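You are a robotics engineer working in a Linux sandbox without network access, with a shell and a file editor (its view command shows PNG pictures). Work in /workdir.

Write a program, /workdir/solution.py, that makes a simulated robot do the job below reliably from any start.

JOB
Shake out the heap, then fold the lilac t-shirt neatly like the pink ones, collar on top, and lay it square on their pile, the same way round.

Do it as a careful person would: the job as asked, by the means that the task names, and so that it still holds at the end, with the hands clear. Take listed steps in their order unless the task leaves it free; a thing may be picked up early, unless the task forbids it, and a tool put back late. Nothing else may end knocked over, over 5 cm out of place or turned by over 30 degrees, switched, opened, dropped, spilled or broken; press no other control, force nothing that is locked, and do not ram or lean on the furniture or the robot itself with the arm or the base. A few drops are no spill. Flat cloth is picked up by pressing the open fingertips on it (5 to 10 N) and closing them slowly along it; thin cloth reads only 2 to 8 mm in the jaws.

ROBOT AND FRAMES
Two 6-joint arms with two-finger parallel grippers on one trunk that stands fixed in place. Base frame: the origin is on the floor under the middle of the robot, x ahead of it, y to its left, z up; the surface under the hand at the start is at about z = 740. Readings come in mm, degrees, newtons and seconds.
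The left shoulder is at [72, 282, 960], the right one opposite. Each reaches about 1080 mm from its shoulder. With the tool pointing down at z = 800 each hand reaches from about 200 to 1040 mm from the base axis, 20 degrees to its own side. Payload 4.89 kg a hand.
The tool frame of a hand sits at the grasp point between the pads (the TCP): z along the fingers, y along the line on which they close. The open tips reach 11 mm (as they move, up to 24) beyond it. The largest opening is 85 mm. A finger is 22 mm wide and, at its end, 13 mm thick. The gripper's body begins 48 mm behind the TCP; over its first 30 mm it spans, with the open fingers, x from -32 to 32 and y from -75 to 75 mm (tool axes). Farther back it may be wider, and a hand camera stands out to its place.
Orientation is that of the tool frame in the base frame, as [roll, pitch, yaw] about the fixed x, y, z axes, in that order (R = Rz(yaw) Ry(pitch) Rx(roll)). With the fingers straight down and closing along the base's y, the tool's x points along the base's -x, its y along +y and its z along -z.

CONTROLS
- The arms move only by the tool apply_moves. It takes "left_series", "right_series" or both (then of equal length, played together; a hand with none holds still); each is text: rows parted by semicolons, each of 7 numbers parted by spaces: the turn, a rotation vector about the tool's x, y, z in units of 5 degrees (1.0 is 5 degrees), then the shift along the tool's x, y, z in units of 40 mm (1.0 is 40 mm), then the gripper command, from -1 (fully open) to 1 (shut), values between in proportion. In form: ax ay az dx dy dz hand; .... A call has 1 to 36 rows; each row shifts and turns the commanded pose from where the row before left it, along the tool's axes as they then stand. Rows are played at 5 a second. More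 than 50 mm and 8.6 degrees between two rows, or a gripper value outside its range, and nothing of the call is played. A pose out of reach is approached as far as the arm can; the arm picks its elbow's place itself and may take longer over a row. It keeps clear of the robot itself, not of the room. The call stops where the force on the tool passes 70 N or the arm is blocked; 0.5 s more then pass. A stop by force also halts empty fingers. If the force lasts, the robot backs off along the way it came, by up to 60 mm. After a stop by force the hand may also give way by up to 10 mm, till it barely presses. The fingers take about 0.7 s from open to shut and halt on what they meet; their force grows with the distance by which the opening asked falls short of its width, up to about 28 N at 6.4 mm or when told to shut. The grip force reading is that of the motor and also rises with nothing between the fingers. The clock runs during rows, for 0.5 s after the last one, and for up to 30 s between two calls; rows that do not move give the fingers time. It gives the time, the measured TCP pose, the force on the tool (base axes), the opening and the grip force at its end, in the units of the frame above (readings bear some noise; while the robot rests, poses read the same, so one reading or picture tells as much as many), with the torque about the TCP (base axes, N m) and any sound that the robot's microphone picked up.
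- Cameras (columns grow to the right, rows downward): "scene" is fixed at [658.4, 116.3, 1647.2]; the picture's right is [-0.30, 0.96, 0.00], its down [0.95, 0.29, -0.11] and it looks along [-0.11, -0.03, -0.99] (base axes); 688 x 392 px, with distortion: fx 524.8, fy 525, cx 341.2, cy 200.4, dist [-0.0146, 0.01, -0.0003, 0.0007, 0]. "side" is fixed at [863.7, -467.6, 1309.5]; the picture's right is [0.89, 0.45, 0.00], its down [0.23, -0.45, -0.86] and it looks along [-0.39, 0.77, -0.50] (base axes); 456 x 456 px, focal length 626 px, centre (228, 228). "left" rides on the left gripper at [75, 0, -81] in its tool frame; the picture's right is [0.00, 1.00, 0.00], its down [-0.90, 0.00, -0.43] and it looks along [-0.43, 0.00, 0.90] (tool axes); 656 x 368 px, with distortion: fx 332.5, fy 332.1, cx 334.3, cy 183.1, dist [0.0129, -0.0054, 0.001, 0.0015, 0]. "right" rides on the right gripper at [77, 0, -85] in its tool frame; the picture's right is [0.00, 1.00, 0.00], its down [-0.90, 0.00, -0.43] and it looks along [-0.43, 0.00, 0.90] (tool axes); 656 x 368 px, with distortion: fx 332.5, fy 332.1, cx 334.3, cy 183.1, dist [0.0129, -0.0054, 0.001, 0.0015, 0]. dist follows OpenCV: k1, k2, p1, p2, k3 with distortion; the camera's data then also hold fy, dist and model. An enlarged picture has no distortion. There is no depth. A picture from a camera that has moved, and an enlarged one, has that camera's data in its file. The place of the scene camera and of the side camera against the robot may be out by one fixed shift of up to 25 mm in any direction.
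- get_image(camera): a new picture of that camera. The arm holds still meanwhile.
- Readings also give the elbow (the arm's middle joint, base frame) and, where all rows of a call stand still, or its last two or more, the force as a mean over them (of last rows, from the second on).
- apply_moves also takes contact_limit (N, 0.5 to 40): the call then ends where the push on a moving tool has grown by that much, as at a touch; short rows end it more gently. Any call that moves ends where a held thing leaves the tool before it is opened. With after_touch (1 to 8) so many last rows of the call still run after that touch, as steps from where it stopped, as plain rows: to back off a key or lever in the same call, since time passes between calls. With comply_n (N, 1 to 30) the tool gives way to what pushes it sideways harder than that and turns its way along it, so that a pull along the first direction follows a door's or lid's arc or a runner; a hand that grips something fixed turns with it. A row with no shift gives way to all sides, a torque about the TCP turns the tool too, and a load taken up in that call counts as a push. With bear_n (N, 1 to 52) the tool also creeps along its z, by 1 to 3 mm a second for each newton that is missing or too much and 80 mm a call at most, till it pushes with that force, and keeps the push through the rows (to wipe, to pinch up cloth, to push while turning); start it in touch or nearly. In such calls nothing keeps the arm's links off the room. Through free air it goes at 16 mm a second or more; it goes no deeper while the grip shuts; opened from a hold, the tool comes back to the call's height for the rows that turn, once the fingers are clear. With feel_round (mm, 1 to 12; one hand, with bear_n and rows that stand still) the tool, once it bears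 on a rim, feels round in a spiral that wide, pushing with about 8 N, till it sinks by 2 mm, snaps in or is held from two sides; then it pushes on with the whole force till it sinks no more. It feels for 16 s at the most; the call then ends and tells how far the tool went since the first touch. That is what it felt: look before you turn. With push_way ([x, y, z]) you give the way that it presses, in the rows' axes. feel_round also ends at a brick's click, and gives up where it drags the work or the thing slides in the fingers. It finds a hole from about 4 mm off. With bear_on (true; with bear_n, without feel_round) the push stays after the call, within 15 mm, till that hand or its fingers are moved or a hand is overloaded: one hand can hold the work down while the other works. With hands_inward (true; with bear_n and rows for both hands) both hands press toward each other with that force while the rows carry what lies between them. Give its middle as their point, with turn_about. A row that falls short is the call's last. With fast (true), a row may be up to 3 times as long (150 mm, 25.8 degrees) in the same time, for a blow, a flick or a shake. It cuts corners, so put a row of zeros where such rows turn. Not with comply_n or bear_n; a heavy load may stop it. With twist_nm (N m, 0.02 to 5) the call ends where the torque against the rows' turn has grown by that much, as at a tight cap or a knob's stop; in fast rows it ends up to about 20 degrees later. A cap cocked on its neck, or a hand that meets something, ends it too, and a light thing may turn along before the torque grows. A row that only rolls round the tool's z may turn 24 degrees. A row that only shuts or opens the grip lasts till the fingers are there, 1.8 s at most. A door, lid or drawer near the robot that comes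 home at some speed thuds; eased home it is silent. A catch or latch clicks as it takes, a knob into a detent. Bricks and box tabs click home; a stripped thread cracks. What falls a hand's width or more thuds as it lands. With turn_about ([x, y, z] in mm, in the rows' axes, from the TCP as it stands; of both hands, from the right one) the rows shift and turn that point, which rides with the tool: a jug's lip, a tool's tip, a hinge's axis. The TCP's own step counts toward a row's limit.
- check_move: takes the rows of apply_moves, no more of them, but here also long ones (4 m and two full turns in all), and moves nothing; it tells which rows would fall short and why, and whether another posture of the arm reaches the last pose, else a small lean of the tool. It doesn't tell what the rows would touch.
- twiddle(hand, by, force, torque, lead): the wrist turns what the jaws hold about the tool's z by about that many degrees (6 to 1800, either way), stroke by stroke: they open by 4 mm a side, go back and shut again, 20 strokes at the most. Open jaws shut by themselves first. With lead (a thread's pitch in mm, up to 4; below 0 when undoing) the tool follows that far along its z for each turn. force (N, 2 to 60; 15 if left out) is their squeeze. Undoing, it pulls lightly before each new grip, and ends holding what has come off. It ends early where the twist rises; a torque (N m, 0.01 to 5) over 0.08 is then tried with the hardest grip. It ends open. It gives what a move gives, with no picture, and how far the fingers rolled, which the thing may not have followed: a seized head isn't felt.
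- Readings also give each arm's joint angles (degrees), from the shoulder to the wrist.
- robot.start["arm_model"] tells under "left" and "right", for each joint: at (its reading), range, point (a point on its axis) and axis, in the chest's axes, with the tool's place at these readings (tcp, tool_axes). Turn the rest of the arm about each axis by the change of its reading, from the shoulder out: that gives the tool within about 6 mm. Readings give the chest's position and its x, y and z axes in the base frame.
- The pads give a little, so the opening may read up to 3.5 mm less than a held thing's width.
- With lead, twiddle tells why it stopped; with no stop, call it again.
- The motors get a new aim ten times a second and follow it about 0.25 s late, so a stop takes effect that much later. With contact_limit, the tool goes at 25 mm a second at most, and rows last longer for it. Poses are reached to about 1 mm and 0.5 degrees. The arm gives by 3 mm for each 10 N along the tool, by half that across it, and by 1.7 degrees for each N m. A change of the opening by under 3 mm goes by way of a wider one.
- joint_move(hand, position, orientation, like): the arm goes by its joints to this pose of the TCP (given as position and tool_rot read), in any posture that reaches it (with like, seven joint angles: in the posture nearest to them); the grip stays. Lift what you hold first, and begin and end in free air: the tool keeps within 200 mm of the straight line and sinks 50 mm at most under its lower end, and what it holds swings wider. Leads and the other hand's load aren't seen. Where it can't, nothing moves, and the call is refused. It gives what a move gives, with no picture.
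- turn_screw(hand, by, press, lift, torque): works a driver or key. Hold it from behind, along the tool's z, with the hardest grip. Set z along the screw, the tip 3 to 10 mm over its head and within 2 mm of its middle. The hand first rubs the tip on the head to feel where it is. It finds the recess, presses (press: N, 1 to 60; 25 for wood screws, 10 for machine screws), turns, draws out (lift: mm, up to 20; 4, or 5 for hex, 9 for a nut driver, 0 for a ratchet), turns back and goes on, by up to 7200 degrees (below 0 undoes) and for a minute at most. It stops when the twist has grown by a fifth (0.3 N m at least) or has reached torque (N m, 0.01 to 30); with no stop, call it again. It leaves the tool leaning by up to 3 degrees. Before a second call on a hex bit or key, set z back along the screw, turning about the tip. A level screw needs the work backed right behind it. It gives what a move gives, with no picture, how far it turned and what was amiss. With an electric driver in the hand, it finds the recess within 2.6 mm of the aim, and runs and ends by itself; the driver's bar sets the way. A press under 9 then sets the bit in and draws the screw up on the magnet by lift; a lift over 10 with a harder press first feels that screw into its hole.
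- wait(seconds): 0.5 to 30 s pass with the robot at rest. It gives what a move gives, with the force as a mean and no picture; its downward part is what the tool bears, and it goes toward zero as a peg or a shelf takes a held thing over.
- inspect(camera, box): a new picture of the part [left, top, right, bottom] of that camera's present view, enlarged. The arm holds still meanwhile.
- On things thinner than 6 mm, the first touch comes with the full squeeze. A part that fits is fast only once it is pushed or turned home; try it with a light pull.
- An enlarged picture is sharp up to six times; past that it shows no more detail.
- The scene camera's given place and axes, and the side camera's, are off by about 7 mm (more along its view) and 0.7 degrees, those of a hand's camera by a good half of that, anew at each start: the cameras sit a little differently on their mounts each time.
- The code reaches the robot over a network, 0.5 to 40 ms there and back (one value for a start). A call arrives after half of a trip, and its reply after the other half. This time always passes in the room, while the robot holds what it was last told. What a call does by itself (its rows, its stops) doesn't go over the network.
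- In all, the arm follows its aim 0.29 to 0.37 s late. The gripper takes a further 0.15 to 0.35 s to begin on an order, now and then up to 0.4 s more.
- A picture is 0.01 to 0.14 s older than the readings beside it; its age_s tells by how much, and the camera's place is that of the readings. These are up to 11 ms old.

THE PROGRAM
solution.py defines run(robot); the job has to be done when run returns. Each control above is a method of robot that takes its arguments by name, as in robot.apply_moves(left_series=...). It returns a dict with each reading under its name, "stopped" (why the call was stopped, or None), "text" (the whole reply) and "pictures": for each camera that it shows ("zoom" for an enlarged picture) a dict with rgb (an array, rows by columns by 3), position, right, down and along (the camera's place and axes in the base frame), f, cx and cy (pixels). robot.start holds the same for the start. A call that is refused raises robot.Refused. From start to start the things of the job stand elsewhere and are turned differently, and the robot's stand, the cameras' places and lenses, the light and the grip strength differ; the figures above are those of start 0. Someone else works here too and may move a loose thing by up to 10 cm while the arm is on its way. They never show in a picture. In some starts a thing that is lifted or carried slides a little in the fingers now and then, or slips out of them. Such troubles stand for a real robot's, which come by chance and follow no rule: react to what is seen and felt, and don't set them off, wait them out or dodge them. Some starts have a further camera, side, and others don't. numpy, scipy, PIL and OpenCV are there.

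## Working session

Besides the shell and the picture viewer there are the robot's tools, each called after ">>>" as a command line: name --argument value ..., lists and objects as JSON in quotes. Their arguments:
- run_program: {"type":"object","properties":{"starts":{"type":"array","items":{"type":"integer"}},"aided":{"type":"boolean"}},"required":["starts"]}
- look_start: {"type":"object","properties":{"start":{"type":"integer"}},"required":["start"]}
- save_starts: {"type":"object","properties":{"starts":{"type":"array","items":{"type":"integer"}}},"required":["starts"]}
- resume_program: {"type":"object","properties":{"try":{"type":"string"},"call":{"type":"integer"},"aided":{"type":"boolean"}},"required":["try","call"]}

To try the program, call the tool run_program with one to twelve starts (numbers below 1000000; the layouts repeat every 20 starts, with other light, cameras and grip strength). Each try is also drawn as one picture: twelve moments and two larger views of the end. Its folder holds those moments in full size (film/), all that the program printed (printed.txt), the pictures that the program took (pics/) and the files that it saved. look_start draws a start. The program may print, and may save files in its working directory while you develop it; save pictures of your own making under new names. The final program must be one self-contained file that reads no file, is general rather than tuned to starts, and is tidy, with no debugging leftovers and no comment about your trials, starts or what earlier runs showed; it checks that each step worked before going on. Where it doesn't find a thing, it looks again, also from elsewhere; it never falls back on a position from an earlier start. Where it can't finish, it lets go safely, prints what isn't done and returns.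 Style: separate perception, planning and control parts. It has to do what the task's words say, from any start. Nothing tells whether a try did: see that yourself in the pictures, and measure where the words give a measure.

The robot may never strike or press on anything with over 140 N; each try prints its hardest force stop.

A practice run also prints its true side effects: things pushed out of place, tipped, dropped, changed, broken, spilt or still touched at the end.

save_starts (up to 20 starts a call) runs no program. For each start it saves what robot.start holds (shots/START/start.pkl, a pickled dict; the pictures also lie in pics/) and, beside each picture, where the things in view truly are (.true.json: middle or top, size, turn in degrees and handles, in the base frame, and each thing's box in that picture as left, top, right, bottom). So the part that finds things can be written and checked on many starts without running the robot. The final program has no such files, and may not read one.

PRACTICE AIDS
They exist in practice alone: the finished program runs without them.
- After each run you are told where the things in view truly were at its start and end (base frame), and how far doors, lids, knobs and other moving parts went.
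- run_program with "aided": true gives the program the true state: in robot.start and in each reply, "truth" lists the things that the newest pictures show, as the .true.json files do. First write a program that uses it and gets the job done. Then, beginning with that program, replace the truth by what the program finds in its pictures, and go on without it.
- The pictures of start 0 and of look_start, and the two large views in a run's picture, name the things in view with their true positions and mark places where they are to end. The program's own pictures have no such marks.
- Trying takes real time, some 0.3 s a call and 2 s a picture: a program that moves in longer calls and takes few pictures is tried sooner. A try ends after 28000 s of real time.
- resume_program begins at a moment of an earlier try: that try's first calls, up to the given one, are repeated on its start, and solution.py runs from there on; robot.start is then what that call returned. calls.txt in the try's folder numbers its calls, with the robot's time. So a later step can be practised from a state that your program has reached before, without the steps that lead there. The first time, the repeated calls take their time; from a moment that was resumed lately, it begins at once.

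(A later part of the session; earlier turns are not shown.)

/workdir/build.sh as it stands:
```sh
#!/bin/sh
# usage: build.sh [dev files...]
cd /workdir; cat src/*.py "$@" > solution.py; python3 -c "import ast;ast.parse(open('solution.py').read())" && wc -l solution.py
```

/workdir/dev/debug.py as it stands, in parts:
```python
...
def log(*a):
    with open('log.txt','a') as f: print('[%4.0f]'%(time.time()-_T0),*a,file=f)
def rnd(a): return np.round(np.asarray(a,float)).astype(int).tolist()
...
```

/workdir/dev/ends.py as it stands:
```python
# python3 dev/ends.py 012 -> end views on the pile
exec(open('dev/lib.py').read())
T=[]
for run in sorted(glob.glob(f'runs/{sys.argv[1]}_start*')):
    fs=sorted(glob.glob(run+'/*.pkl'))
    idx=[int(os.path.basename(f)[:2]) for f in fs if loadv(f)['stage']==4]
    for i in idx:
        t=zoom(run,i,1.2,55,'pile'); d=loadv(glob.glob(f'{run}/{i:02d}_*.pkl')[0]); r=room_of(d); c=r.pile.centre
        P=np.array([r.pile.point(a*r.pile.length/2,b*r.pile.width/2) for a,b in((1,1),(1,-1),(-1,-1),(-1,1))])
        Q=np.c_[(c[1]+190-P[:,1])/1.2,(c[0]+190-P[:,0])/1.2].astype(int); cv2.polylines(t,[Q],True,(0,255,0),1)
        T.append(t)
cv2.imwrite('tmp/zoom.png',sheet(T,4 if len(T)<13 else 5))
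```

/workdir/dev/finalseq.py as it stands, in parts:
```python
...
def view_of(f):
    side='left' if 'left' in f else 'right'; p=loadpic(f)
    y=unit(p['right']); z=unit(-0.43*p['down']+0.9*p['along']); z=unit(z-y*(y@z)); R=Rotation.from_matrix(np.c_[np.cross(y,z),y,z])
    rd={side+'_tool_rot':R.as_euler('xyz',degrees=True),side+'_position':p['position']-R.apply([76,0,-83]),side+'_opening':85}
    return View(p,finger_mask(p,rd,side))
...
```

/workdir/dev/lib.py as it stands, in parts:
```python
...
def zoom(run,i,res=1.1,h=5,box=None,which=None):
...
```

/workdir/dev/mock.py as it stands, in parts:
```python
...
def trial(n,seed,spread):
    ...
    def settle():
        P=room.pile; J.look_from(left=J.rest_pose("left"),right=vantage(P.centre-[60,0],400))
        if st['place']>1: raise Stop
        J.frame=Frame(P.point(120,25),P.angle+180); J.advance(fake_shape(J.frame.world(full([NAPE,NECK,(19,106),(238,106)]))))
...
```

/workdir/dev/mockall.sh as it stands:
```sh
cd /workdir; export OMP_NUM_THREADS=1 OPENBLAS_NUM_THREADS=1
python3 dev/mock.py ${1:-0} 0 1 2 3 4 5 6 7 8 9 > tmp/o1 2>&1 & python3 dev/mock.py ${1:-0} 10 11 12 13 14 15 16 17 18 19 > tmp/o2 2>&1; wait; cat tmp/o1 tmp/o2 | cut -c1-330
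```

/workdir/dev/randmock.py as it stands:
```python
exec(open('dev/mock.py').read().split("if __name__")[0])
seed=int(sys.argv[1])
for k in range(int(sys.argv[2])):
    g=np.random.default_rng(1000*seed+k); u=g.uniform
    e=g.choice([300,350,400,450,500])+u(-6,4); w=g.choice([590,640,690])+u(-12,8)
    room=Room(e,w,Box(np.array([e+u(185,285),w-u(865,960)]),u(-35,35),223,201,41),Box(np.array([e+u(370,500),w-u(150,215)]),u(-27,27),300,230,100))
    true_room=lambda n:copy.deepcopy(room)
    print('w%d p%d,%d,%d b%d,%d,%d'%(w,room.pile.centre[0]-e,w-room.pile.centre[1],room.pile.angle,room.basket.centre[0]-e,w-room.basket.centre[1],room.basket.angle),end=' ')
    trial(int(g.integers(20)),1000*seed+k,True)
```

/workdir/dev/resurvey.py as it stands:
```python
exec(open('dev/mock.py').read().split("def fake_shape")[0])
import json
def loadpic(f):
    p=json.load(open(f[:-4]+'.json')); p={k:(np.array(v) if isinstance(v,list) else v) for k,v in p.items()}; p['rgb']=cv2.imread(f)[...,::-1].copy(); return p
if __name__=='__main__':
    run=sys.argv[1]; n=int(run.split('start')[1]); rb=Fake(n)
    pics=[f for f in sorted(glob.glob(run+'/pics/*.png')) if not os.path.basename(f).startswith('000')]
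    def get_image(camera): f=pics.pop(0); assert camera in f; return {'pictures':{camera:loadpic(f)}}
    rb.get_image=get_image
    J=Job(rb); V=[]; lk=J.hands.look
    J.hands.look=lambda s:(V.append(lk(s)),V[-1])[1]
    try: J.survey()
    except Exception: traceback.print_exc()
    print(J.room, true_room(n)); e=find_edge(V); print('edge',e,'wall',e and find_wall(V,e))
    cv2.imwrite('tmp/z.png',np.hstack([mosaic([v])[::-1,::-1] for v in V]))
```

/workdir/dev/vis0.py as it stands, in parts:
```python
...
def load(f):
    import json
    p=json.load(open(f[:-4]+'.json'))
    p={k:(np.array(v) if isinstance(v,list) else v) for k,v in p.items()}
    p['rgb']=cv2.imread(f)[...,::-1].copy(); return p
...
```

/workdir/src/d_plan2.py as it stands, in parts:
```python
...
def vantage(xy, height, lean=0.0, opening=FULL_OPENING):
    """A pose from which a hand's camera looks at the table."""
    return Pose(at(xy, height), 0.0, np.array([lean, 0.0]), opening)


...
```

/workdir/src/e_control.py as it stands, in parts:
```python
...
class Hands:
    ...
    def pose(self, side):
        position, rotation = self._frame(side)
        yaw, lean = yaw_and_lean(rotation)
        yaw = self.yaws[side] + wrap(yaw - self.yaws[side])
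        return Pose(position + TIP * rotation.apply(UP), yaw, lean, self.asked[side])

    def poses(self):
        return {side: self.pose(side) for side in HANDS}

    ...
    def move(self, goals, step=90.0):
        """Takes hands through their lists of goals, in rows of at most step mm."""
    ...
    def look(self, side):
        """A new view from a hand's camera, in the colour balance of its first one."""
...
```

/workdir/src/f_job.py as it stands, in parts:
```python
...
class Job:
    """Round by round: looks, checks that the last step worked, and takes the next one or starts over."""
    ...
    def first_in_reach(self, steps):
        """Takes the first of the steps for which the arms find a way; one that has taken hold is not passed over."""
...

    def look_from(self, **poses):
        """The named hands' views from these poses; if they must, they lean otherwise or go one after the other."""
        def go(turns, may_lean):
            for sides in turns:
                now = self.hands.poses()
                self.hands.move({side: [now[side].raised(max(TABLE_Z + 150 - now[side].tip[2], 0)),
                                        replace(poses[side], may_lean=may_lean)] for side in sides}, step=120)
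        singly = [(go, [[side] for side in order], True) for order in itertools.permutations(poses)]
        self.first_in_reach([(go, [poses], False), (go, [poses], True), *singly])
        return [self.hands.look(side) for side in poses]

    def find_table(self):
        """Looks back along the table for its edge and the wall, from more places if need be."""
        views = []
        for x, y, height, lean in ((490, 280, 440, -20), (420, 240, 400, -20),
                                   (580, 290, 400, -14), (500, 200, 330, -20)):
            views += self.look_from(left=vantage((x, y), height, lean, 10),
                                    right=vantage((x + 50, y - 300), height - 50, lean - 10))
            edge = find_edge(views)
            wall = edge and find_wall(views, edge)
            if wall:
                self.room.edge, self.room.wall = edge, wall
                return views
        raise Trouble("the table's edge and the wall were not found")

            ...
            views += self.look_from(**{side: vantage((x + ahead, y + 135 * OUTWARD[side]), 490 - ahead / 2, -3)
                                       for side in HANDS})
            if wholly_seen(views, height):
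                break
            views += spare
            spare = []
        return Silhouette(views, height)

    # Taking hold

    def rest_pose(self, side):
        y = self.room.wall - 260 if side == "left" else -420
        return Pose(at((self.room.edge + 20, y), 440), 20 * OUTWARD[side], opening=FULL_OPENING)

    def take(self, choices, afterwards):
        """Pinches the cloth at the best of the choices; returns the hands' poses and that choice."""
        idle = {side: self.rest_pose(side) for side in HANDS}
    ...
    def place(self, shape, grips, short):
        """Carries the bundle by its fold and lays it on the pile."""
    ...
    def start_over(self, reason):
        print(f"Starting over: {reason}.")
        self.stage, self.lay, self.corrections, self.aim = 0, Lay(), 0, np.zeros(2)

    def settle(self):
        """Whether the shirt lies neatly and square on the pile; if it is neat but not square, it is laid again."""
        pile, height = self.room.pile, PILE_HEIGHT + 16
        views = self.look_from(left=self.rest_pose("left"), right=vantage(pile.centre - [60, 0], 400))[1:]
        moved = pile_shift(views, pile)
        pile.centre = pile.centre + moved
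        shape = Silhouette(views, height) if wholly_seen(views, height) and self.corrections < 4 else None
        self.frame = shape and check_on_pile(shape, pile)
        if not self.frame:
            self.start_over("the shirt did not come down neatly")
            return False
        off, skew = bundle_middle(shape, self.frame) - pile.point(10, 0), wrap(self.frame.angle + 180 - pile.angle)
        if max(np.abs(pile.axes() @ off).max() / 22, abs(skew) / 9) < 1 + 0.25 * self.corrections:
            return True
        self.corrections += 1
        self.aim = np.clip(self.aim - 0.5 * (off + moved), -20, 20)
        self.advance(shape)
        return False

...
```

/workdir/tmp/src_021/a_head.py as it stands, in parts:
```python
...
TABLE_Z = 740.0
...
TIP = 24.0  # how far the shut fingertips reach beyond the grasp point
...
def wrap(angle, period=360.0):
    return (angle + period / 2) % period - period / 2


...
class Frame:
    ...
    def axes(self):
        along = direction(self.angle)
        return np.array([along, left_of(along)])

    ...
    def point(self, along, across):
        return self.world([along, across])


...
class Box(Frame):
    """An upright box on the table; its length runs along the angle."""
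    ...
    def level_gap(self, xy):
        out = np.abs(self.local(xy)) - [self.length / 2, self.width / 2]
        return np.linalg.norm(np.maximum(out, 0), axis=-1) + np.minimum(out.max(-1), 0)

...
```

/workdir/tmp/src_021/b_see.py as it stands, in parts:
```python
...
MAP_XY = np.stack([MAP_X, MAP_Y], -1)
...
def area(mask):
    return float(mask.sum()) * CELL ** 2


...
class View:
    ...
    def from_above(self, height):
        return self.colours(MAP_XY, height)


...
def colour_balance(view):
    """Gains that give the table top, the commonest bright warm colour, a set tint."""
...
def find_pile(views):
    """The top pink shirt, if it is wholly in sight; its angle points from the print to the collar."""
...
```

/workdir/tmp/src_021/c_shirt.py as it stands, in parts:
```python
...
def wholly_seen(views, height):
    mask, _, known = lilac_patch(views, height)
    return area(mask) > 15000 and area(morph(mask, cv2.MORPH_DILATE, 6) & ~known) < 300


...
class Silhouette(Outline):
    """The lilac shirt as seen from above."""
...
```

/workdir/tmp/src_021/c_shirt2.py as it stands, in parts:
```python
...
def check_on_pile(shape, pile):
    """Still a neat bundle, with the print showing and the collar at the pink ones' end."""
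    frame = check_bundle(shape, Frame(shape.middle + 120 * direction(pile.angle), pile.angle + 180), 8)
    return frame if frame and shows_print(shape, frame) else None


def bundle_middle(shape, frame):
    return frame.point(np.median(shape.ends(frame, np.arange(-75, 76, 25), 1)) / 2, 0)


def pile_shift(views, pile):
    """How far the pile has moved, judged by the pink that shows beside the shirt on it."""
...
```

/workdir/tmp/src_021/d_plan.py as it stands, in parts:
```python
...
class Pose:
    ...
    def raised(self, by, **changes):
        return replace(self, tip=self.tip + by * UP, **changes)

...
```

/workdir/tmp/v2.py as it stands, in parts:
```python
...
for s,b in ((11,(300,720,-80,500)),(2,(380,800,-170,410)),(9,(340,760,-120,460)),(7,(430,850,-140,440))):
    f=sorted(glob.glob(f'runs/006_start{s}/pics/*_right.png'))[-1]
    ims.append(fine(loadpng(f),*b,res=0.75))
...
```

```bash
cd /workdir && sed -n 170,184p runs/022_start710715/log.txt | cut -c1-240; sed -n 159,173p runs/022_start710511/log.txt | cut -c1-240; ls runs/022_start710715/pics | head -150 | tr '\n' ' '; grep -n "get_image\|apply" runs/022_start710715/calls.txt | sed -n 1,5p | cut -c1-200
```

```text
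[2653] >> place
[2658] #261 t=288.5 (+4.8, 2s) 8 rows {'fast': True} | L [698, 107, 840] f[0, -1, 0] o51.5 g0 | R [664, -41, 835] f[1, 0, -1] o51.8 g0
[2658] PINCH {'left': ([694, 101, 757], -87, [-11, -14], 52), 'right': ([664, -36, 757], 73, [-7, 18], 52)}
[2664] #263 t=289.8 (+1.3, 6s) 3 rows  | L [698, 107, 782] f[0, 0, 0] o51.5 g0 | R [668, -44, 782] f[0, 0, 1] o51.8 g0
[2730] #264 t=293.4 (+3.6, 66s) 10 rows {'bear_n': 10.0} | L [675, 101, 770] f[-3, 0, 10] o7.4 g31 | R [646, -33, 770] f[-2, 1, 10] o7.9 g36
[2829] #266 t=298.4 (+5.0, 96s) 17 rows {'fast': True} | L [783, -256, 1052] f[0, 0, 0] o6.9 g30 | R [793, -396, 1058] f[0, 0, -1] o7.5 g36
[2830] snap 267
[2892] #269 t=301.9 (+3.5, 61s) 10 rows  | L [589, -261, 822] f[0, 0, 0] o6.9 g30 | R [597, -403, 823] f[0, 0, 1] o7.5 g34
[2893] snap 270
[2912] #271 t=303.5 (+1.6, 19s) 3 rows  | L [566, -253, 853] f[0, 0, 0] o44.7 g0 | R [585, -425, 855] f[0, -1, -1] o45.2 g0
[2918] #273 t=305.8 (+2.3, 5s) 8 rows {'fast': True} | L [509, 320, 1205] f[0, -1, 0] o85.0 g0
[2920] #275 t=308.0 (+2.2, 1s) 8 rows {'fast': True} | R [598, -336, 1162] f[0, 0, 0] o85.3 g0
[2922] >> start_over the shirt did not come down neatly
[2922] SETTLE False aim [0, 0]
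[2924] #279 t=309.8 (+1.8, 1s) 4 rows {'fast': True} | L [644, 311, 1224] f[0, -1, -1] o85.0 g0
[2176] >> place
[2182] #248 t=270.8 (+4.8, 2s) 8 rows {'fast': True} | L [546, 222, 842] f[-1, 0, 0] o52.4 g0 | R [505, 68, 839] f[0, 1, -1] o52.5 g0
[2182] PINCH {'left': ([540, 218, 757], 59, [-20, -10], 52), 'right': ([506, 81, 759], 69, [0, 33], 52)}
[2191] #250 t=272.1 (+1.3, 9s) 3 rows  | L [548, 224, 779] f[-1, 0, 0] o52.4 g0 | R [508, 68, 782] f[0, 1, 0] o52.5 g0
[2253] #251 t=275.4 (+3.3, 62s) 10 rows {'bear_n': 10.0} | L [526, 232, 770] f[-1, 1, 12] o8.3 g33 | R [488, 86, 770] f[-1, 1, 10] o7.3 g27
[2339] #253 t=279.6 (+4.2, 83s) 16 rows {'fast': True} | L [581, -80, 1068] f[1, -2, -1] o7.9 g30 | R [646, -217, 1063] f[0, 1, 0] o6.9 g25
[2341] snap 254
[2412] #256 t=282.6 (+3.0, 68s) 11 rows  | L [384, -165, 824] f[1, -1, 1] o7.9 g31 | R [453, -300, 824] f[0, 1, -1] o6.9 g25
[2415] snap 257
[2439] #258 t=284.3 (+1.7, 24s) 3 rows  | L [364, -166, 860] f[0, 0, 1] o44.8 g0 | R [457, -326, 854] f[0, 0, 0] o44.9 g0
[2444] #260 t=286.8 (+2.5, 4s) 8 rows {'fast': True} | L [315, 434, 1204] f[0, 1, 0] o84.8 g0
[2447] #262 t=289.1 (+2.3, 1s) 8 rows {'fast': True} | R [429, -207, 1165] f[1, 1, 0] o85.0 g0
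[2449] >> start_over the shirt did not come down neatly
[2449] SETTLE False aim [0, 0]
[2451] #266 t=291.0 (+1.9, 1s) 4 rows {'fast': True} | L [454, 422, 1223] f[0, -1, 0] o84.8 g0
000_left.json 000_left.png 000_right.json 000_right.png 000_scene.json 000_scene.png 000_side.json 000_side.png 005_left.json 005_left.png 006_right.json 006_right.png 012_left.json 012_left.png 013_right.json 013_right.png 018_left.json 018_left.png 019_right.json 019_right.png 025_left.json 025_left.png 026_right.json 026_right.png 045_left.json 045_left.png 046_right.json 046_right.png 052_left.json 052_left.png 053_right.json 053_right.png 073_left.json 073_left.png 074_right.json 074_right.png 080_left.json 080_left.png 081_right.json 081_right.png 102_left.json 102_left.png 103_right.json 103_right.png 109_left.json 109_left.png 110_right.json 110_right.png 130_left.json 130_left.png 131_right.json 131_right.png 137_left.json 137_left.png 138_right.json 138_right.png 158_left.json 158_left.png 159_right.json 159_right.png 165_left.json 165_left.png 166_right.json 166_right.png 185_left.json 185_left.png 186_right.json 186_right.png 192_left.json 192_left.png 193_right.json 193_right.png 212_left.json 212_left.png 213_right.json 213_right.png 218_left.json 218_left.png 219_right.json 219_right.png 228_side.json 228_side.png 235_left.json 235_left.png 236_right.json 236_right.png 241_left.json 241_left.png 242_right.json 242_right.png 251_side.json 251_side.png 257_left.json 257_left.png 258_right.json 258_right.png 263_left.json 263_left.png 264_right.json 264_right.png 273_side.json 273_side.png 280_left.json 280_left.png 281_right.json 281_right.png 286_left.json 286_left.png 287_right.json 287_right.png 292_left.json 292_left.png 293_right.json 293_right.png 302_side.json 302_side.png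 305_side.json 305_side.png 312_left.json 312_left.png 313_right.json 313_right.png 318_left.json 318_left.png 319_right.json 319_right.png 324_left.json 324_left.png 325_right.json 325_right.png 342_left.json 342_left.png 343_right.json 343_right.png 349_left.json 349_left.png 350_right.json 350_right.png 367_left.json 367_left.png 368_right.json 368_right.png 373_left.json 373_left.png 374_right.json 374_right.png 392_left.json 392_left.png 393_right.json 393_right.png 2:2 1.5 s apply_moves
4:4 3.1 s apply_moves
5:5 3.1 s get_image
6:6 3.2 s get_image
8:8 5.7 s apply_moves
```

```bash
cd /workdir && ls runs/022_start710715/pics | grep -v json | sed -n '46,56p' | tr '\n' ' '; grep -n "^30[0-9]\|^31[0-4]" runs/022_start710715/calls.txt | tr '\n' ';'; python3 - <<'E'
import cv2,glob,numpy as np,json,os
out=[]
for run in ('runs/022_start710715','runs/022_start710511'):
    fs=sorted(glob.glob(run+'/pics/*.png'),key=lambda f:int(os.path.basename(f).split('_')[0]))
    names=[os.path.basename(f) for f in fs]
    ex=[i for i,n in enumerate(names) if ('side' in n or 'scene' in n) and i>4 and ('side' in names[i-1] or 'scene' in names[i-1])]
    print(run,[names[i] for i in ex])
    for i in ex[:2]:
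        row=[cv2.resize(cv2.imread(fs[j]),None,fx=368/cv2.imread(fs[j]).shape[0],fy=368/cv2.imread(fs[j]).shape[0]) for j in (i,i+2,i+4)]
        r=np.hstack(row); out.append(np.pad(r,((0,0),(0,2000-r.shape[1]),(0,0))))
        print(names[i+2],json.load(open(fs[i+2][:-3]+'json'))['position'],json.load(open(fs[i+2][:-3]+'json'))['along'])
cv2.imwrite('tmp/zoom.png',cv2.resize(np.vstack(out)[:,:1960],None,fx=0.75,fy=0.75))
E
```

```text
251_side.png 257_left.png 258_right.png 263_left.png 264_right.png 273_side.png 280_left.png 281_right.png 286_left.png 287_right.png 292_left.png 300:300 334.0 s apply_moves;301:301 334.1 s check_move;302:302 335.7 s apply_moves;303:303 335.7 s check_move;304:304 336.9 s apply_moves;305:305 336.9 s get_image;306:306 336.9 s get_image;307:307 337.5 s check_move;308:308 338.9 s apply_moves;309:309 338.9 s check_move;310:310 340.9 s apply_moves;311:311 340.9 s get_image;312:312 340.9 s get_image;313:313 342.3 s check_move;314:314 344.6 s apply_moves;runs/022_start710715 ['305_side.png', '527_side.png', '769_side.png']
313_right.png [509.0, -359.3, 1229.2] [0.5732, 0.2584, -0.7776]
534_right.png [512.8, -359.1, 1229.1] [0.5748, 0.2527, -0.7783]
runs/022_start710511 ['291_side.png', '557_side.png']
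299_right.png [357.5, -236.7, 1248.4] [0.374, 0.309, -0.8744]Traceback (most recent call last):
  File "<stdin>", line 9, in <module>
IndexError: list index out of range
```

```bash
cd /workdir && python3 - <<'E'
import cv2,numpy as np
def im(f):
    a=cv2.imread(f); return cv2.resize(a,None,fx=368/a.shape[0],fy=368/a.shape[0])
rows=[np.hstack([im('runs/022_start710715/pics/305_side.png'),im('runs/022_start710715/pics/313_right.png')]),
      np.hstack([im('runs/022_start710715/pics/527_side.png'),im('runs/022_start710715/pics/534_right.png')]),
      np.hstack([im('runs/022_start710511/pics/291_side.png'),im('runs/022_start710511/pics/299_right.png')])]
cv2.imwrite('tmp/zoom.png',np.vstack(rows))
E
```

```text
(no output)
```

View /workdir/tmp/zoom.png

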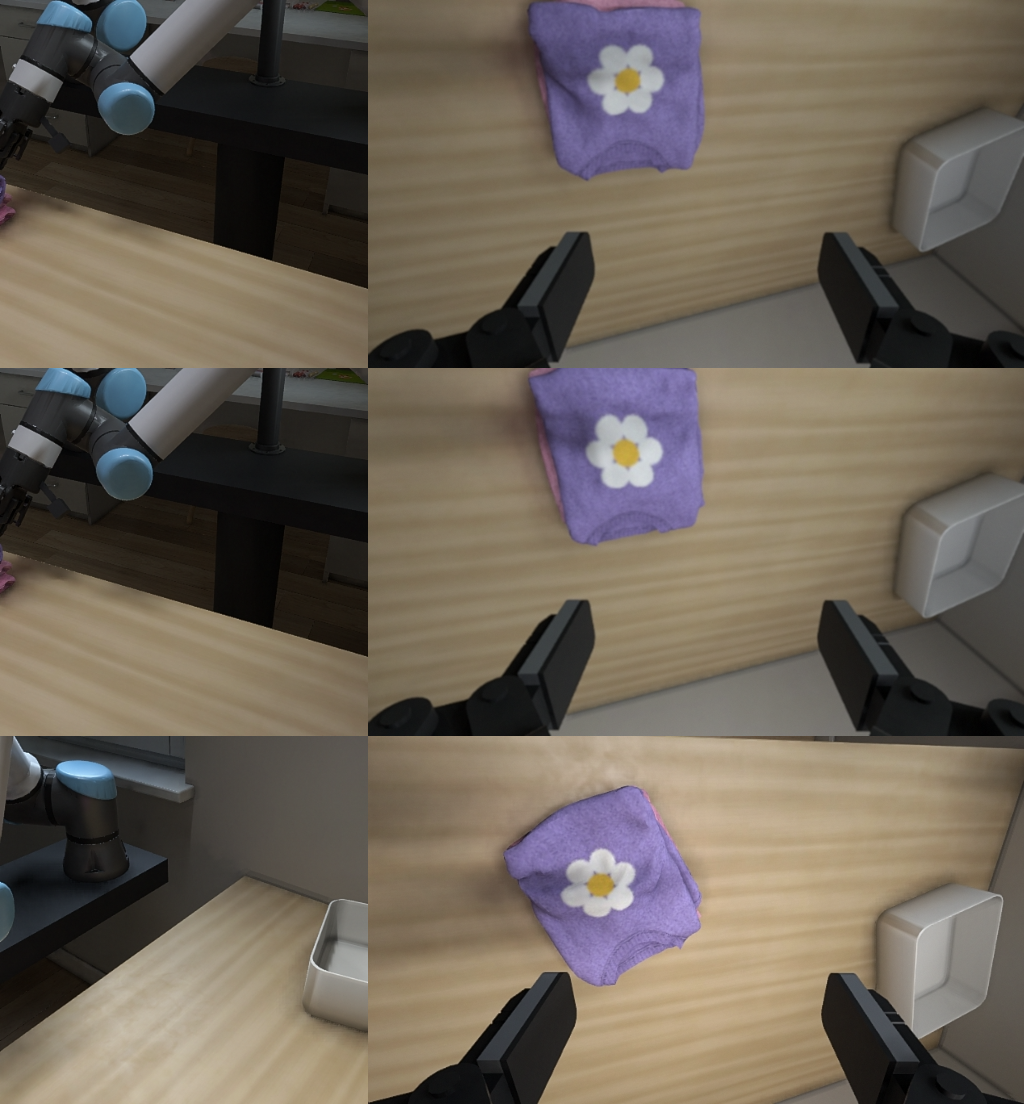

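```bash
cd /workdir && python3 - <<'E'
p='src/f_job.py'; s=open(p).read()
old=s[s.index('    def look_from(self'):s.index('    def find_table(self')]
new='''    def look_from(self, **poses):
        """The named hands' views from these poses; if they must, they go one after the other or lean otherwise."""
        def go(turns, may_lean):
            for sides in turns:
                now = self.hands.poses()
                self.hands.move({side: [now[side].raised(max(TABLE_Z + 150 - now[side].tip[2], 0)),
                                        replace(poses[side], may_lean=may_lean)] for side in sides}, step=120)
        orders = [[poses]] + [[[side] for side in order] for order in itertools.permutations(poses)]
        self.first_in_reach((go, turns, may_lean) for may_lean in (False, True) for turns in orders)
        return [self.hands.look(side) for side in poses]

'''
s=s.replace(old,new)
old=s[s.index('    # Taking hold'):s.index('    def rest_pose')]
s=s.replace(old,'''    def look_on_pile(self, height):
        """A view with the whole shirt on the pile in sight, from more places if need be; None if there is none."""
        for back, above in ((60, 400), (100, 440), (100, 490), (40, 470)):
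            views = self.look_from(left=self.rest_pose("left"),
                                   right=vantage(self.room.pile.centre - [back, 0], above))[1:]
            if wholly_seen(views, height):
                return views
        return None

'''+old)
old=s[s.index('        views = self.look_from(left=self.rest_pose("left"), right=vantage(pile.centre - [60, 0], 400))[1:]'):s.index('        off, skew = bundle_middle')]
new='''        views = self.look_on_pile(height)
        moved = pile_shift(views, pile) if views else np.zeros(2)
        pile.centre = pile.centre + moved
        shape = Silhouette(views, height) if views and self.corrections < 4 else None
        self.frame = shape and check_on_pile(shape, pile)
        if not self.frame:
            self.start_over("the shirt did not come down neatly")
            return False
'''
s=s.replace(old,new)
open(p,'w').write(s)
E
sed -n '/def settle/,/def take_round/p' src/f_job.py; sed -n 1,22p dev/finalseq.py | cut -c1-220
```

```text
    def settle(self):
        """Whether the shirt lies neatly and square on the pile; if it is neat but not square, it is laid again."""
        pile, height = self.room.pile, PILE_HEIGHT + 16
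        views = self.look_on_pile(height)
        moved = pile_shift(views, pile) if views else np.zeros(2)
        pile.centre = pile.centre + moved
        shape = Silhouette(views, height) if views and self.corrections < 4 else None
        self.frame = shape and check_on_pile(shape, pile)
        if not self.frame:
            self.start_over("the shirt did not come down neatly")
            return False
        off, skew = bundle_middle(shape, self.frame) - pile.point(10, 0), wrap(self.frame.angle + 180 - pile.angle)
        if max(np.abs(pile.axes() @ off).max() / 22, abs(skew) / 9) < 1 + 0.25 * self.corrections:
            return True
        self.corrections += 1
        self.aim = np.clip(self.aim - 0.5 * (off + moved), -20, 20)
        self.advance(shape)
        return False

    def take_round(self):
# python3 dev/finalseq.py 016 2064 ... : overview mosaics of a final-build run, from its pics
exec(open('dev/resurvey.py').read().split("if __name__")[0])
def view_of(f):
    side='left' if 'left' in f else 'right'; p=loadpic(f)
    y=unit(p['right']); z=unit(-0.43*p['down']+0.9*p['along']); z=unit(z-y*(y@z)); R=Rotation.from_matrix(np.c_[np.cross(y,z),y,z])
    rd={side+'_tool_rot':R.as_euler('xyz',degrees=True),side+'_position':p['position']-R.apply([76,0,-83]),side+'_opening':85}
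    return View(p,finger_mask(p,rd,side))
def groups(run):
    fs=[f for f in sorted(glob.glob(run+'/pics/*.png'),key=lambda f:int(os.path.basename(f).split('_')[0])) if not os.path.basename(f).startswith('000')]
    G=[]
    for f in fs:
        k=int(os.path.basename(f).split('_')[0])
        if G and k-G[-1][-1][0]<=3: G[-1].append((k,f))
        else: G.append([(k,f)])
    return G
if __name__=='__main__':
    T=[]; K=float(os.environ.get('K',0.5))
    for n in sys.argv[2:]:
        run=f'runs/{sys.argv[1]}_start{n}'
        for g in groups(run):
            V=[view_of(f) for k,f in g[-2:][::-1]+g[-4:-2]]
            im=mosaic(V,6)[20:400,80:560][::-1,::-1].copy(); im=cv2.resize(im,None,fx=K,fy=K,interpolation=cv2.INTER_AREA)
```

```bash
cd /workdir && python3 - <<'E'
p='src/f_job.py'; s=open(p).read()
s=s.replace('''        """A view with the whole shirt on the pile in sight, from more places if need be; None if there is none."""
''','''        """A view of the pile; where the shirt on it is not wholly in sight, one from another place."""
''').replace('''            if wholly_seen(views, height):
                return views
        return None

    # Taking''','''            if wholly_seen(views, height):
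                break
        return views

    # Taking''').replace('pile_shift(views, pile) if views else np.zeros(2)','pile_shift(views, pile)').replace('if views and self.corrections < 4','if wholly_seen(views, height) and self.corrections < 4')
open(p,'w').write(s)
E
sed -n '/def look_on_pile/,/# Taking/p;/def settle/,/off, skew/p' src/f_job.py
cat > tmp/chk.py <<'E'
exec(open('dev/finalseq.py').read().split("if __name__=='__main__':\n    T")[0])
for run,ks in (('runs/022_start710715',(313,319,534,540,776,782)),('runs/022_start710511',(299,305))):
    fs=sorted(glob.glob(run+'/pics/*_right.png'),key=lambda f:int(os.path.basename(f).split('_')[0]))[1:]
    bal=colour_balance(view_of(fs[0])); pile=next(p for p in (find_pile([replace(view_of(f),balance=bal)]) for f in fs[1:]) if p)
    for f in fs:
        if min(abs(int(os.path.basename(f).split('_')[0])-k) for k in ks)>2: continue
        V=[replace(view_of(f),balance=bal)]; ok=wholly_seen(V,57); sh=Silhouette(V,57); F=check_on_pile(sh,pile)
        print(f,'whole',ok,'neat',bool(F),*([rnd(pile.axes()@(bundle_middle(sh,F)-pile.point(10,0))),round(wrap(F.angle+180-pile.angle),1)] if F else []))
E
python3 tmp/chk.py
```

```text
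    def look_on_pile(self, height):
        """A view of the pile; where the shirt on it is not wholly in sight, one from another place."""
        for back, above in ((60, 400), (100, 440), (100, 490), (40, 470)):
            views = self.look_from(left=self.rest_pose("left"),
                                   right=vantage(self.room.pile.centre - [back, 0], above))[1:]
            if wholly_seen(views, height):
                break
        return views

    # Taking hold
    def settle(self):
        """Whether the shirt lies neatly and square on the pile; if it is neat but not square, it is laid again."""
        pile, height = self.room.pile, PILE_HEIGHT + 16
        views = self.look_on_pile(height)
        moved = pile_shift(views, pile)
        pile.centre = pile.centre + moved
        shape = Silhouette(views, height) if wholly_seen(views, height) and self.corrections < 4 else None
        self.frame = shape and check_on_pile(shape, pile)
        if not self.frame:
            self.start_over("the shirt did not come down neatly")
            return False
        off, skew = bundle_middle(shape, self.frame) - pile.point(10, 0), wrap(self.frame.angle + 180 - pile.angle)
runs/022_start710715/pics/313_right.png whole False neat True [-3, 6] -0.9
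runs/022_start710715/pics/319_right.png whole True neat True [-4, 6] -0.6
runs/022_start710715/pics/534_right.png whole False neat True [-5, 7] 1.9
runs/022_start710715/pics/540_right.png whole True neat True [-9, 8] 2.2
runs/022_start710715/pics/776_right.png whole False neat True [-4, 9] 1.8
runs/022_start710715/pics/782_right.png whole True neat True [-5, 9] 1.7
runs/022_start710511/pics/299_right.png whole False neat True [-11, -2] 5.0
runs/022_start710511/pics/305_right.png whole False neat True [-12, 2] 9.4
```

```bash
cd /workdir && cat > tmp/cover.py <<'E'
exec(open('dev/finalseq.py').read().split("if __name__=='__main__':\n    T")[0])
run='runs/021_start600100'; f=sorted(glob.glob(run+'/pics/*_right.png'),key=lambda f:int(os.path.basename(f).split('_')[0]))[-1]
V=view_of(f); p=V.picture; print(p['position'],p['along'])
c0=np.array([700.,-200]); 
def seen_from(back,above,aside=0):
    q=dict(p); q['position']=np.r_[c0-[back+77,aside],TABLE_Z+above+TIP+85]
    return replace(V,picture=q).from_above(57)[1]
S={k:seen_from(*k) for k in ((60,400),(100,440),(100,490),(40,470),(80,450),(70,480),(130,470),(20,490))}
res={k:[] for k in S}; cases=[]
for ang in (-35,-25,-12,0,12,25,35):
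  for dx in (-100,-60,-25,-10,0,10,25,60,100):
    for dy in (-100,-50,-20,0,20,50,100):
        m=Box(c0+[dx,dy],ang,240,216,0).level_gap(MAP_XY)<6
        cases.append((ang,dx,dy))
        for k in S: res[k].append(area(m&~S[k])<300)
C=np.array(cases); near=(np.abs(C[:,1])<=25)&(np.abs(C[:,2])<=20); tight=(np.abs(C[:,1])<=10)&(np.abs(C[:,2])<=0)&(np.abs(C[:,0])<=25)
for k in S: r=np.array(res[k]); print(k,'tight %.2f near %.2f all %.2f'%(r[tight].mean(),r[near].mean(),r.mean()))
for ks in (((60,400),(100,440),(100,490),(40,470)),((60,400),(70,480),(130,470),(20,490))):
    r=np.any([res[k] for k in ks],0); print(ks,r[near].mean(),r.mean())
E
python3 tmp/cover.py
```

```text
[ 554.6 -293.  1249.1] [ 0.4284 -0.0014 -0.9036]
(60, 400) tight 1.00 near 0.89 all 0.62
(100, 440) tight 1.00 near 1.00 all 0.75
(100, 490) tight 1.00 near 1.00 all 0.83
(40, 470) tight 0.87 near 0.63 all 0.56
(80, 450) tight 1.00 near 1.00 all 0.75
(70, 480) tight 1.00 near 1.00 all 0.76
(130, 470) tight 1.00 near 1.00 all 0.85
(20, 490) tight 0.27 near 0.31 all 0.40
((60, 400), (100, 440), (100, 490), (40, 470)) 1.0 0.8480725623582767
((60, 400), (70, 480), (130, 470), (20, 490)) 1.0 0.9342403628117913
```

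```bash
cd /workdir && export OMP_NUM_THREADS=1 OPENBLAS_NUM_THREADS=1 && sed -i 's/for back, above in ((60, 400), (100, 440), (100, 490), (40, 470)):/for back, above in ((60, 400), (130, 470), (70, 480), (20, 490)):/' src/f_job.py && python3 - <<'E'
p='dev/mock.py'; s=open(p).read()
s=s.replace('''P=room.pile; J.look_from(left=J.rest_pose("left"),right=vantage(P.centre-[60,0],400))''','''P=room.pile; globals()['wholly_seen']=lambda v,h:(np.abs(J.hands.pose('right').lean).max()>2 and logs.append('LEANS')) and False; J.look_on_pile(57)''')
open(p,'w').write(s)
E
N=20 sh dev/mockall.sh 6 | cut -c1-250
```

```text
0 e501 lane -20,125,-15 t=242 cpu 16 one one two:two two:sleeves hem two:sleeves hem fold fold fold place place 
1 e399 lane 40,202,-15 t=271 cpu 18 one one two:two two:sleeves FAIL-hang_by_hem0@212 FAIL-hang_by_hem0@212 two:sleeves hem two:sleeves hem fold fold fold place place 
2 e397 lane -10,89,-8 t=201 cpu 13 one one two:two two:sleeves hem fold fold fold place place 
3 e350 lane 40,180,-18 t=255 cpu 17 one one two:two two:sleeves hem two:sleeves hem fold fold fold place place 
4 e450 lane 0,168,-18 t=240 cpu 13 one one two:two two:sleeves hem two:sleeves hem fold fold fold place place 
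5 e400 lane 20,67,-8 t=198 cpu 12 one one two:two two:sleeves hem fold fold fold place place 
6 e450 lane 0,95,-5 t=196 cpu 9 one one two:two two:sleeves hem fold fold fold place place 
7 e451 lane 0,151,-5 t=198 cpu 13 one one two:two two:sleeves hem fold fold fold place place 
8 e500 lane -20,94,-2 t=195 cpu 13 one one two:two two:sleeves hem fold fold fold place place 
9 e350 lane 20,195,-12 t=249 cpu 14 one one two:two two:sleeves hem two:sleeves hem fold fold fold place place 
10 e497 lane -20,93,-5 t=196 cpu 13 one one two:two two:sleeves hem fold fold fold place place 
11 e293 lane 30,207,-12 t=200 cpu 12 one one two:two two:sleeves hem fold fold fold place place 
12 e400 lane -20,84,-10 t=238 cpu 16 one one two:two two:sleeves hem two:sleeves hem fold fold fold place place 
13 e396 lane 30,112,-10 t=203 cpu 11 one one two:two two:sleeves hem fold fold fold place place 
14 e352 lane 40,162,-5 t=244 cpu 14 one one two:two two:sleeves hem two:sleeves hem fold fold fold place place 
15 e500 lane -20,96,-8 t=267 cpu 17 one one two:two two:sleeves hem two:sleeves FAIL-hang_by_hem0@212 FAIL-hang_by_hem0@212 two:sleeves hem fold fold fold place place 
16 e447 lane -10,153,-12 t=197 cpu 12 one one two:two two:sleeves FAIL-hang_by_hem0@212 hem fold fold fold place place 
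17 e399 lane 10,137,-18 t=251 cpu 15 one one two:two two:sleeves hem two:sleeves hem fold fold fold place place 
18 e400 lane 40,155,-10 t=204 cpu 15 one one two:two two:sleeves hem fold fold fold place place 
19 e450 lane 0,185,-12 t=199 cpu 14 one one two:two two:sleeves hem fold fold fold place place 
```

```bash
cd /workdir && export OMP_NUM_THREADS=1 OPENBLAS_NUM_THREADS=1 && P=0.05 N=30 sh dev/mockall.sh 7 | sed 's/two:sleeves/sl/g; s/hang_by_//g' | cut -c1-330
```

```text
0 e501 lane -20,125,-15 t=381 cpu 21 one FAIL-one0@179 one one two:two FAIL-two0@196(held) one FAIL-one0@175 one two:two sl hem sl hem FAIL-fold0@260(held) fold fold fold place place {'A step failed: a move stopped: slip.', 'A step failed: the right hand has no hold of the shirt.', 'A st
1 e399 lane 40,202,-15 t=217 cpu 13 one one two:two sl hem fold fold fold place FAIL-place4@270(held) place {'A step failed: the left hand has no hold of the shirt.'}
2 e397 lane -10,89,-8 t=412 cpu 26 FAIL-one0@178 one FAIL-one0@180 FAIL-one0@180 FAIL-one0@180 FAIL-one0@175 FAIL-one0@175 one FAIL-one0@180 one one two:two sl hem sl hem fold fold fold FAIL-place3@270(held) place place {'A step failed: a move stopped: sli
3 e350 lane 40,180,-18 t=375 cpu 23 FAIL-one0@178 one one two:two sl FAIL-hem0@216(held) one FAIL-one0@175 one two:two FAIL-two0@192(held) sl hem fold fold fold place FAIL-place4@273(held) FAIL-place4@270(held) place {'A step failed: the left hand has no hold of the shirt.', 'A s
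4 e450 lane 0,168,-18 t=196 cpu 12 one one two:two sl hem fold fold fold place place 
5 e400 lane 20,67,-8 t=279 cpu 19 FAIL-one0@175 one one two:two sl FAIL-hem0@212(held) hem sl FAIL-hem0@212(held) hem fold fold fold place place {'A step failed: the left hand has no hold of the shirt.', 'A step failed: the right hand has no hold of the shirt.'}
6 e450 lane 0,95,-5 t=317 cpu 19 one one two:two FAIL-two0@192(held) FAIL-two0@196(held) FAIL-one0@178 FAIL-one0@175 one one two:two sl hem fold fold fold place place {'A step failed: a move stopped: slip.', 'A step failed: the right hand has no hold of the shirt.', 'A step failed: the le
7 e451 lane 0,151,-5 t=366 cpu 22 one one FAIL-two0@192(held) two:two sl FAIL-hem0@212(held) FAIL-hem0@212(held) FAIL-hem0@217(held) one one FAIL-two0@192(held) two:two FAIL-two0@192(held) sl hem fold fold fold place place {'A step failed: the left hand has no hol
8 e500 lane -20,94,-2 t=212 cpu 14 FAIL-one0@180 one one two:two sl hem fold fold fold place place {'A step failed: a move stopped: slip.'}
9 e350 lane 20,195,-12 t=198 cpu 10 one one two:two sl hem fold fold fold place place 
10 e497 lane -20,93,-5 t=490 cpu 28 one FAIL-one0@178 FAIL-one0@178 one one two:two sl FAIL-hem0@214(held) FAIL-one0@179 one one FAIL-two0@198(held) one one two:two sl hem sl hem fold FAIL-fold1@260(held) FAIL-fold1@260(held) fold fold place place {'A step failed
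11 e293 lane 30,207,-12 t=398 cpu 20 one one FAIL-two0@197(held) FAIL-one0@175 one FAIL-one0@175 one two:two sl hem sl hem fold FAIL-fold1@260(held) fold fold place FAIL-place4@270(held) FAIL-place4@270(held) FAIL-place4@270(held) place {'A step failed: the left hand has no hold of the s
12 e400 lane -20,84,-10 t=344 cpu 20 FAIL-one0@180 one FAIL-one0@175 one FAIL-two0@196(held) one one FAIL-two0@192(held) two:two sl hem sl hem fold fold fold place place {'A step failed: the left hand has no hold of the shirt.', 'A step failed: a move stopped: slip.', 'A step fai
13 e396 lane 30,112,-10 t=284 cpu 16 one one two:two FAIL-two0@197(held) one one two:two sl hem fold fold fold place place {'A step failed: a move stopped: slip.'}
14 e352 lane 40,162,-5 t=543 cpu 34 FAIL-one0@175 one one FAIL-two0@196(held) one one two:two FAIL-two0@195(held) one one two:two sl hem FAIL-two0@198(held) FAIL-one0@175 FAIL-one0@178 one FAIL-one0@175 one two:two sl hem FAIL-fold0@260(held) fold fold fol
15 e500 lane -20,96,-8 t=258 cpu 21 one one two:two sl hem sl hem fold fold fold place FAIL-place4@274(held) place {'A step failed: a move stopped: slip.', 'Letting go where the hands are: there is no clear way for the arms.'}
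16 e447 lane -10,153,-12 t=198 cpu 12 one one two:two sl hem fold fold fold place place 
17 e399 lane 10,137,-18 t=325 cpu 18 one one FAIL-two0@192(held) two:two FAIL-two0@197(held) one one two:two FAIL-two0@192(held) sl hem fold fold fold place place {'A step failed: the left hand has no hold of the shirt.', 'A step failed: a move stopped: slip.', 'A step failed: the right hand has 
18 e400 lane 40,155,-10 t=331 cpu 23 one one FAIL-two0@197(held) one one two:two sl FAIL-hem0@212(held) hem fold FAIL-fold1@260(held) fold fold FAIL-place3@273(held) FAIL-place3@273(held) place place {'A step failed: a move stopped: slip.', 'A step failed: the right hand has no hold of the shirt.'}
19 e450 lane 0,185,-12 t=283 cpu 18 one one FAIL-two0@192(held) FAIL-two0@195(held) one one two:two sl hem fold fold FAIL-fold2@260(held) fold place place {'A step failed: a move stopped: slip.', 'A step failed: the right hand has no hold of the shirt.'}
```

```bash
cd /workdir && export OMP_NUM_THREADS=1 OPENBLAS_NUM_THREADS=1; N=20 python3 dev/randmock.py 11 22 > tmp/o1 2>&1 & cd /workdir; export OMP_NUM_THREADS=1 OPENBLAS_NUM_THREADS=1; N=20 python3 dev/randmock.py 12 22 > tmp/o2 2>&1; wait; cat tmp/o1 tmp/o2 | wc -l; cat tmp/o1 tmp/o2 | grep -v "place place $" | sed 's/two:sleeves/sl/g; s/hang_by_//g' | cut -c1-400; grep -c LEANS tmp/o1 tmp/o2
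```

```text
44
w580 p250,908,-18 b403,183,-14 4 e500 lane -20,46,-10 t=192 cpu 21 one one two:two sl hem fold fold fold FAIL-place3@270 FAIL-place3@270 FAIL-place3@270 place FAIL-place4@270 FAIL-place4@270 FAIL-place4@270 place 
w588 p197,947,-30 b442,161,11 14 e451 lane 0,86,-5 t=198 cpu 19 one one two:two sl hem fold fold fold FAIL-place3@270 FAIL-place3@270 place FAIL-place4@270 FAIL-place4@270 place 
w591 p263,892,-34 b454,196,-13 14 e497 lane -20,108,-12 t=254 cpu 37 one one two:two sl FAIL-hem0@212 FAIL-hem0@212 sl hem sl FAIL-hem0@212 FAIL-hem0@212 sl hem fold fold fold FAIL-place3@270 FAIL-place3@270 FAIL-place3@270 FAIL-place3@270 FAIL-place3@270 FAIL-place3@270 FAIL-place3@270 FAIL-place3@270 FAIL-place3@270 FAIL-place3@270 FAIL-place3@270 FAIL-place3@270 STARTOVER 
w595 p256,939,-25 b434,212,-16 2 e451 lane -10,26,-8 t=195 cpu 20 one one two:two sl hem fold fold fold FAIL-place3@270 FAIL-place3@270 FAIL-place3@270 place FAIL-place4@270 FAIL-place4@270 FAIL-place4@270 place 
tmp/o1:0
tmp/o2:0
```

```bash
cd /workdir && cat > dev/force.py <<'E'

# ---- development only: the first look on the pile leans, and is taken as cut off ----
_run=run
def run(robot):
    _lop=Job.look_on_pile; _ws=wholly_seen
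    def lop(self,height):
        calls=[]
        def ws(views,h):
            calls.append(_ws(views,h)); log('LOOK_ON_PILE',calls); return len(calls)>1 and calls[-1]
        globals()['wholly_seen']=ws
        try: return _lop(self,height)
        finally: globals()['wholly_seen']=_ws
    Job.look_on_pile=lop
    _run(robot)
E
./build.sh dev/debug.py dev/wrap.py dev/force.py
```

```text
1813 solution.py
```

>>> run_program --starts '[720015,720111,720219,720302]'

```text
start 720015: the program ran to its end; ended at 219 s after 185 calls; force stops 0; side effects: none; picture: runs/023_start720015/film.png
truly, at the start (base frame, mm): lilac t-shirt middle [713.0, 112.0, 772.0]; folded pink t-shirt middle [674.0, -329.0, 771.0], turned -88.0 degrees; folded pink t-shirt middle [682.0, -324.0, 750.0], turned -91.0 degrees
truly, at the end (base frame, mm): lilac t-shirt middle [678.0, -334.0, 797.0]
Done: the lilac shirt lies folded on the pile.
t=219

start 720111: the program ran to its end; ended at 203 s after 185 calls; force stops 0; side effects: none; picture: runs/023_start720111/film.png
truly, at the start (base frame, mm): lilac t-shirt middle [522.0, 204.0, 770.0]; folded pink t-shirt middle [496.0, -193.0, 771.0], turned -65.0 degrees; folded pink t-shirt middle [503.0, -185.0, 750.0], turned -68.0 degrees; white laundry basket middle [738.0, 486.0, 790.0], turned -166.0 degrees
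truly, at the end (base frame, mm): lilac t-shirt middle [495.0, -195.0, 797.0]
Done: the lilac shirt lies folded on the pile.
t=203

start 720219: the program ran to its end; ended at 454 s after 377 calls; force stops 0; side effects: none; picture: runs/023_start720219/film.png
truly, at the start (base frame, mm): lilac t-shirt middle [673.0, 155.0, 770.0]; folded pink t-shirt middle [692.0, -235.0, 771.0], turned -92.0 degrees; folded pink t-shirt middle [700.0, -233.0, 750.0], turned -94.0 degrees
truly, at the end (base frame, mm): lilac t-shirt middle [706.0, -235.0, 796.0]
Starting over: the shirt is not neatly folded on both sides.
Done: the lilac shirt lies folded on the pile.
t=454

start 720302: the program ran to its end; ended at 211 s after 186 calls; force stops 0; side effects: none; picture: runs/023_start720302/film.png
truly, at the start (base frame, mm): lilac t-shirt middle [642.0, 86.0, 772.0]; folded pink t-shirt middle [665.0, -301.0, 771.0], turned -112.0 degrees; folded pink t-shirt middle [675.0, -297.0, 750.0], turned -115.0 degrees; white laundry basket middle [780.0, 418.0, 790.0], turned 178.0 degrees
truly, at the end (base frame, mm): lilac t-shirt middle [660.0, -301.0, 794.0]
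Done: the lilac shirt lies folded on the pile.
t=211
```

```bash
cd /workdir; grep -H "LOOK_ON_PILE\|SETTLE" runs/023_*/log.txt | cut -c1-140; grep "CHECK\|start_over" runs/023_start720219/log.txt | cut -c1-230; python3 dev/ends.py 023
```

```text
runs/023_start720015/log.txt:[1839] LOOK_ON_PILE [True]
runs/023_start720015/log.txt:[1844] LOOK_ON_PILE [True, True]
runs/023_start720015/log.txt:[1844] SETTLE True aim [0, 0]
runs/023_start720111/log.txt:[1896] LOOK_ON_PILE [True]
runs/023_start720111/log.txt:[1900] LOOK_ON_PILE [True, True]
runs/023_start720111/log.txt:[1900] SETTLE True aim [0, 0]
runs/023_start720219/log.txt:[3642] LOOK_ON_PILE [True]
runs/023_start720219/log.txt:[3646] LOOK_ON_PILE [True, True]
runs/023_start720219/log.txt:[3646] SETTLE True aim [0, 0]
runs/023_start720302/log.txt:[1844] LOOK_ON_PILE [True]
runs/023_start720302/log.txt:[1848] LOOK_ON_PILE [True, True]
runs/023_start720302/log.txt:[1848] SETTLE True aim [0, 0]
[1964] CHECK check_first_side True L [92, 92, 89, 89, 90, 89, 89, 83, 84, 86] R [202, 204, 195, 182, 173, 172, 173, 173, 170, 170] ends [468, 469, 471, 472, 472, 480, 479] area 122164
[2079] CHECK check_second_side False L [94, 94, 92, 92, 93, 93, 92, 92, 92, 92] R [93, 93, 92, 92, 93, 94, 95, 95, 91, 90] ends [473, 473, 470, 468, 468, 471, 479] area 85288
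[2079] >> start_over the shirt is not neatly folded on both sides
[3121] CHECK check_first_side True L [99, 97, 94, 92, 93, 92, 92, 91, 89, 87] R [177, 211, 200, 188, 170, 169, 169, 167, 163, 161] ends [474, 474, 473, 474, 474, 474, 473] area 122324
[3250] CHECK check_second_side True L [96, 95, 94, 93, 94, 94, 94, 93, 92, 90] R [96, 95, 94, 93, 94, 95, 95, 95, 89, 90] ends [478, 487, 473, 472, 472, 470, 471] area 86664
[3409] CHECK check_bundle True L [96, 96, 97, 97, 97, 96] R [98, 96, 97, 97, 96, 98] ends [234, 234, 234, 233, 232, 230, 230] area 43112
[3646] CHECK check_bundle True L [99, 100, 95, 92, 92, 92] R [99, 100, 98, 94, 93, 89] ends [227, 228, 227, 225, 226, 227, 227] area 41244
```

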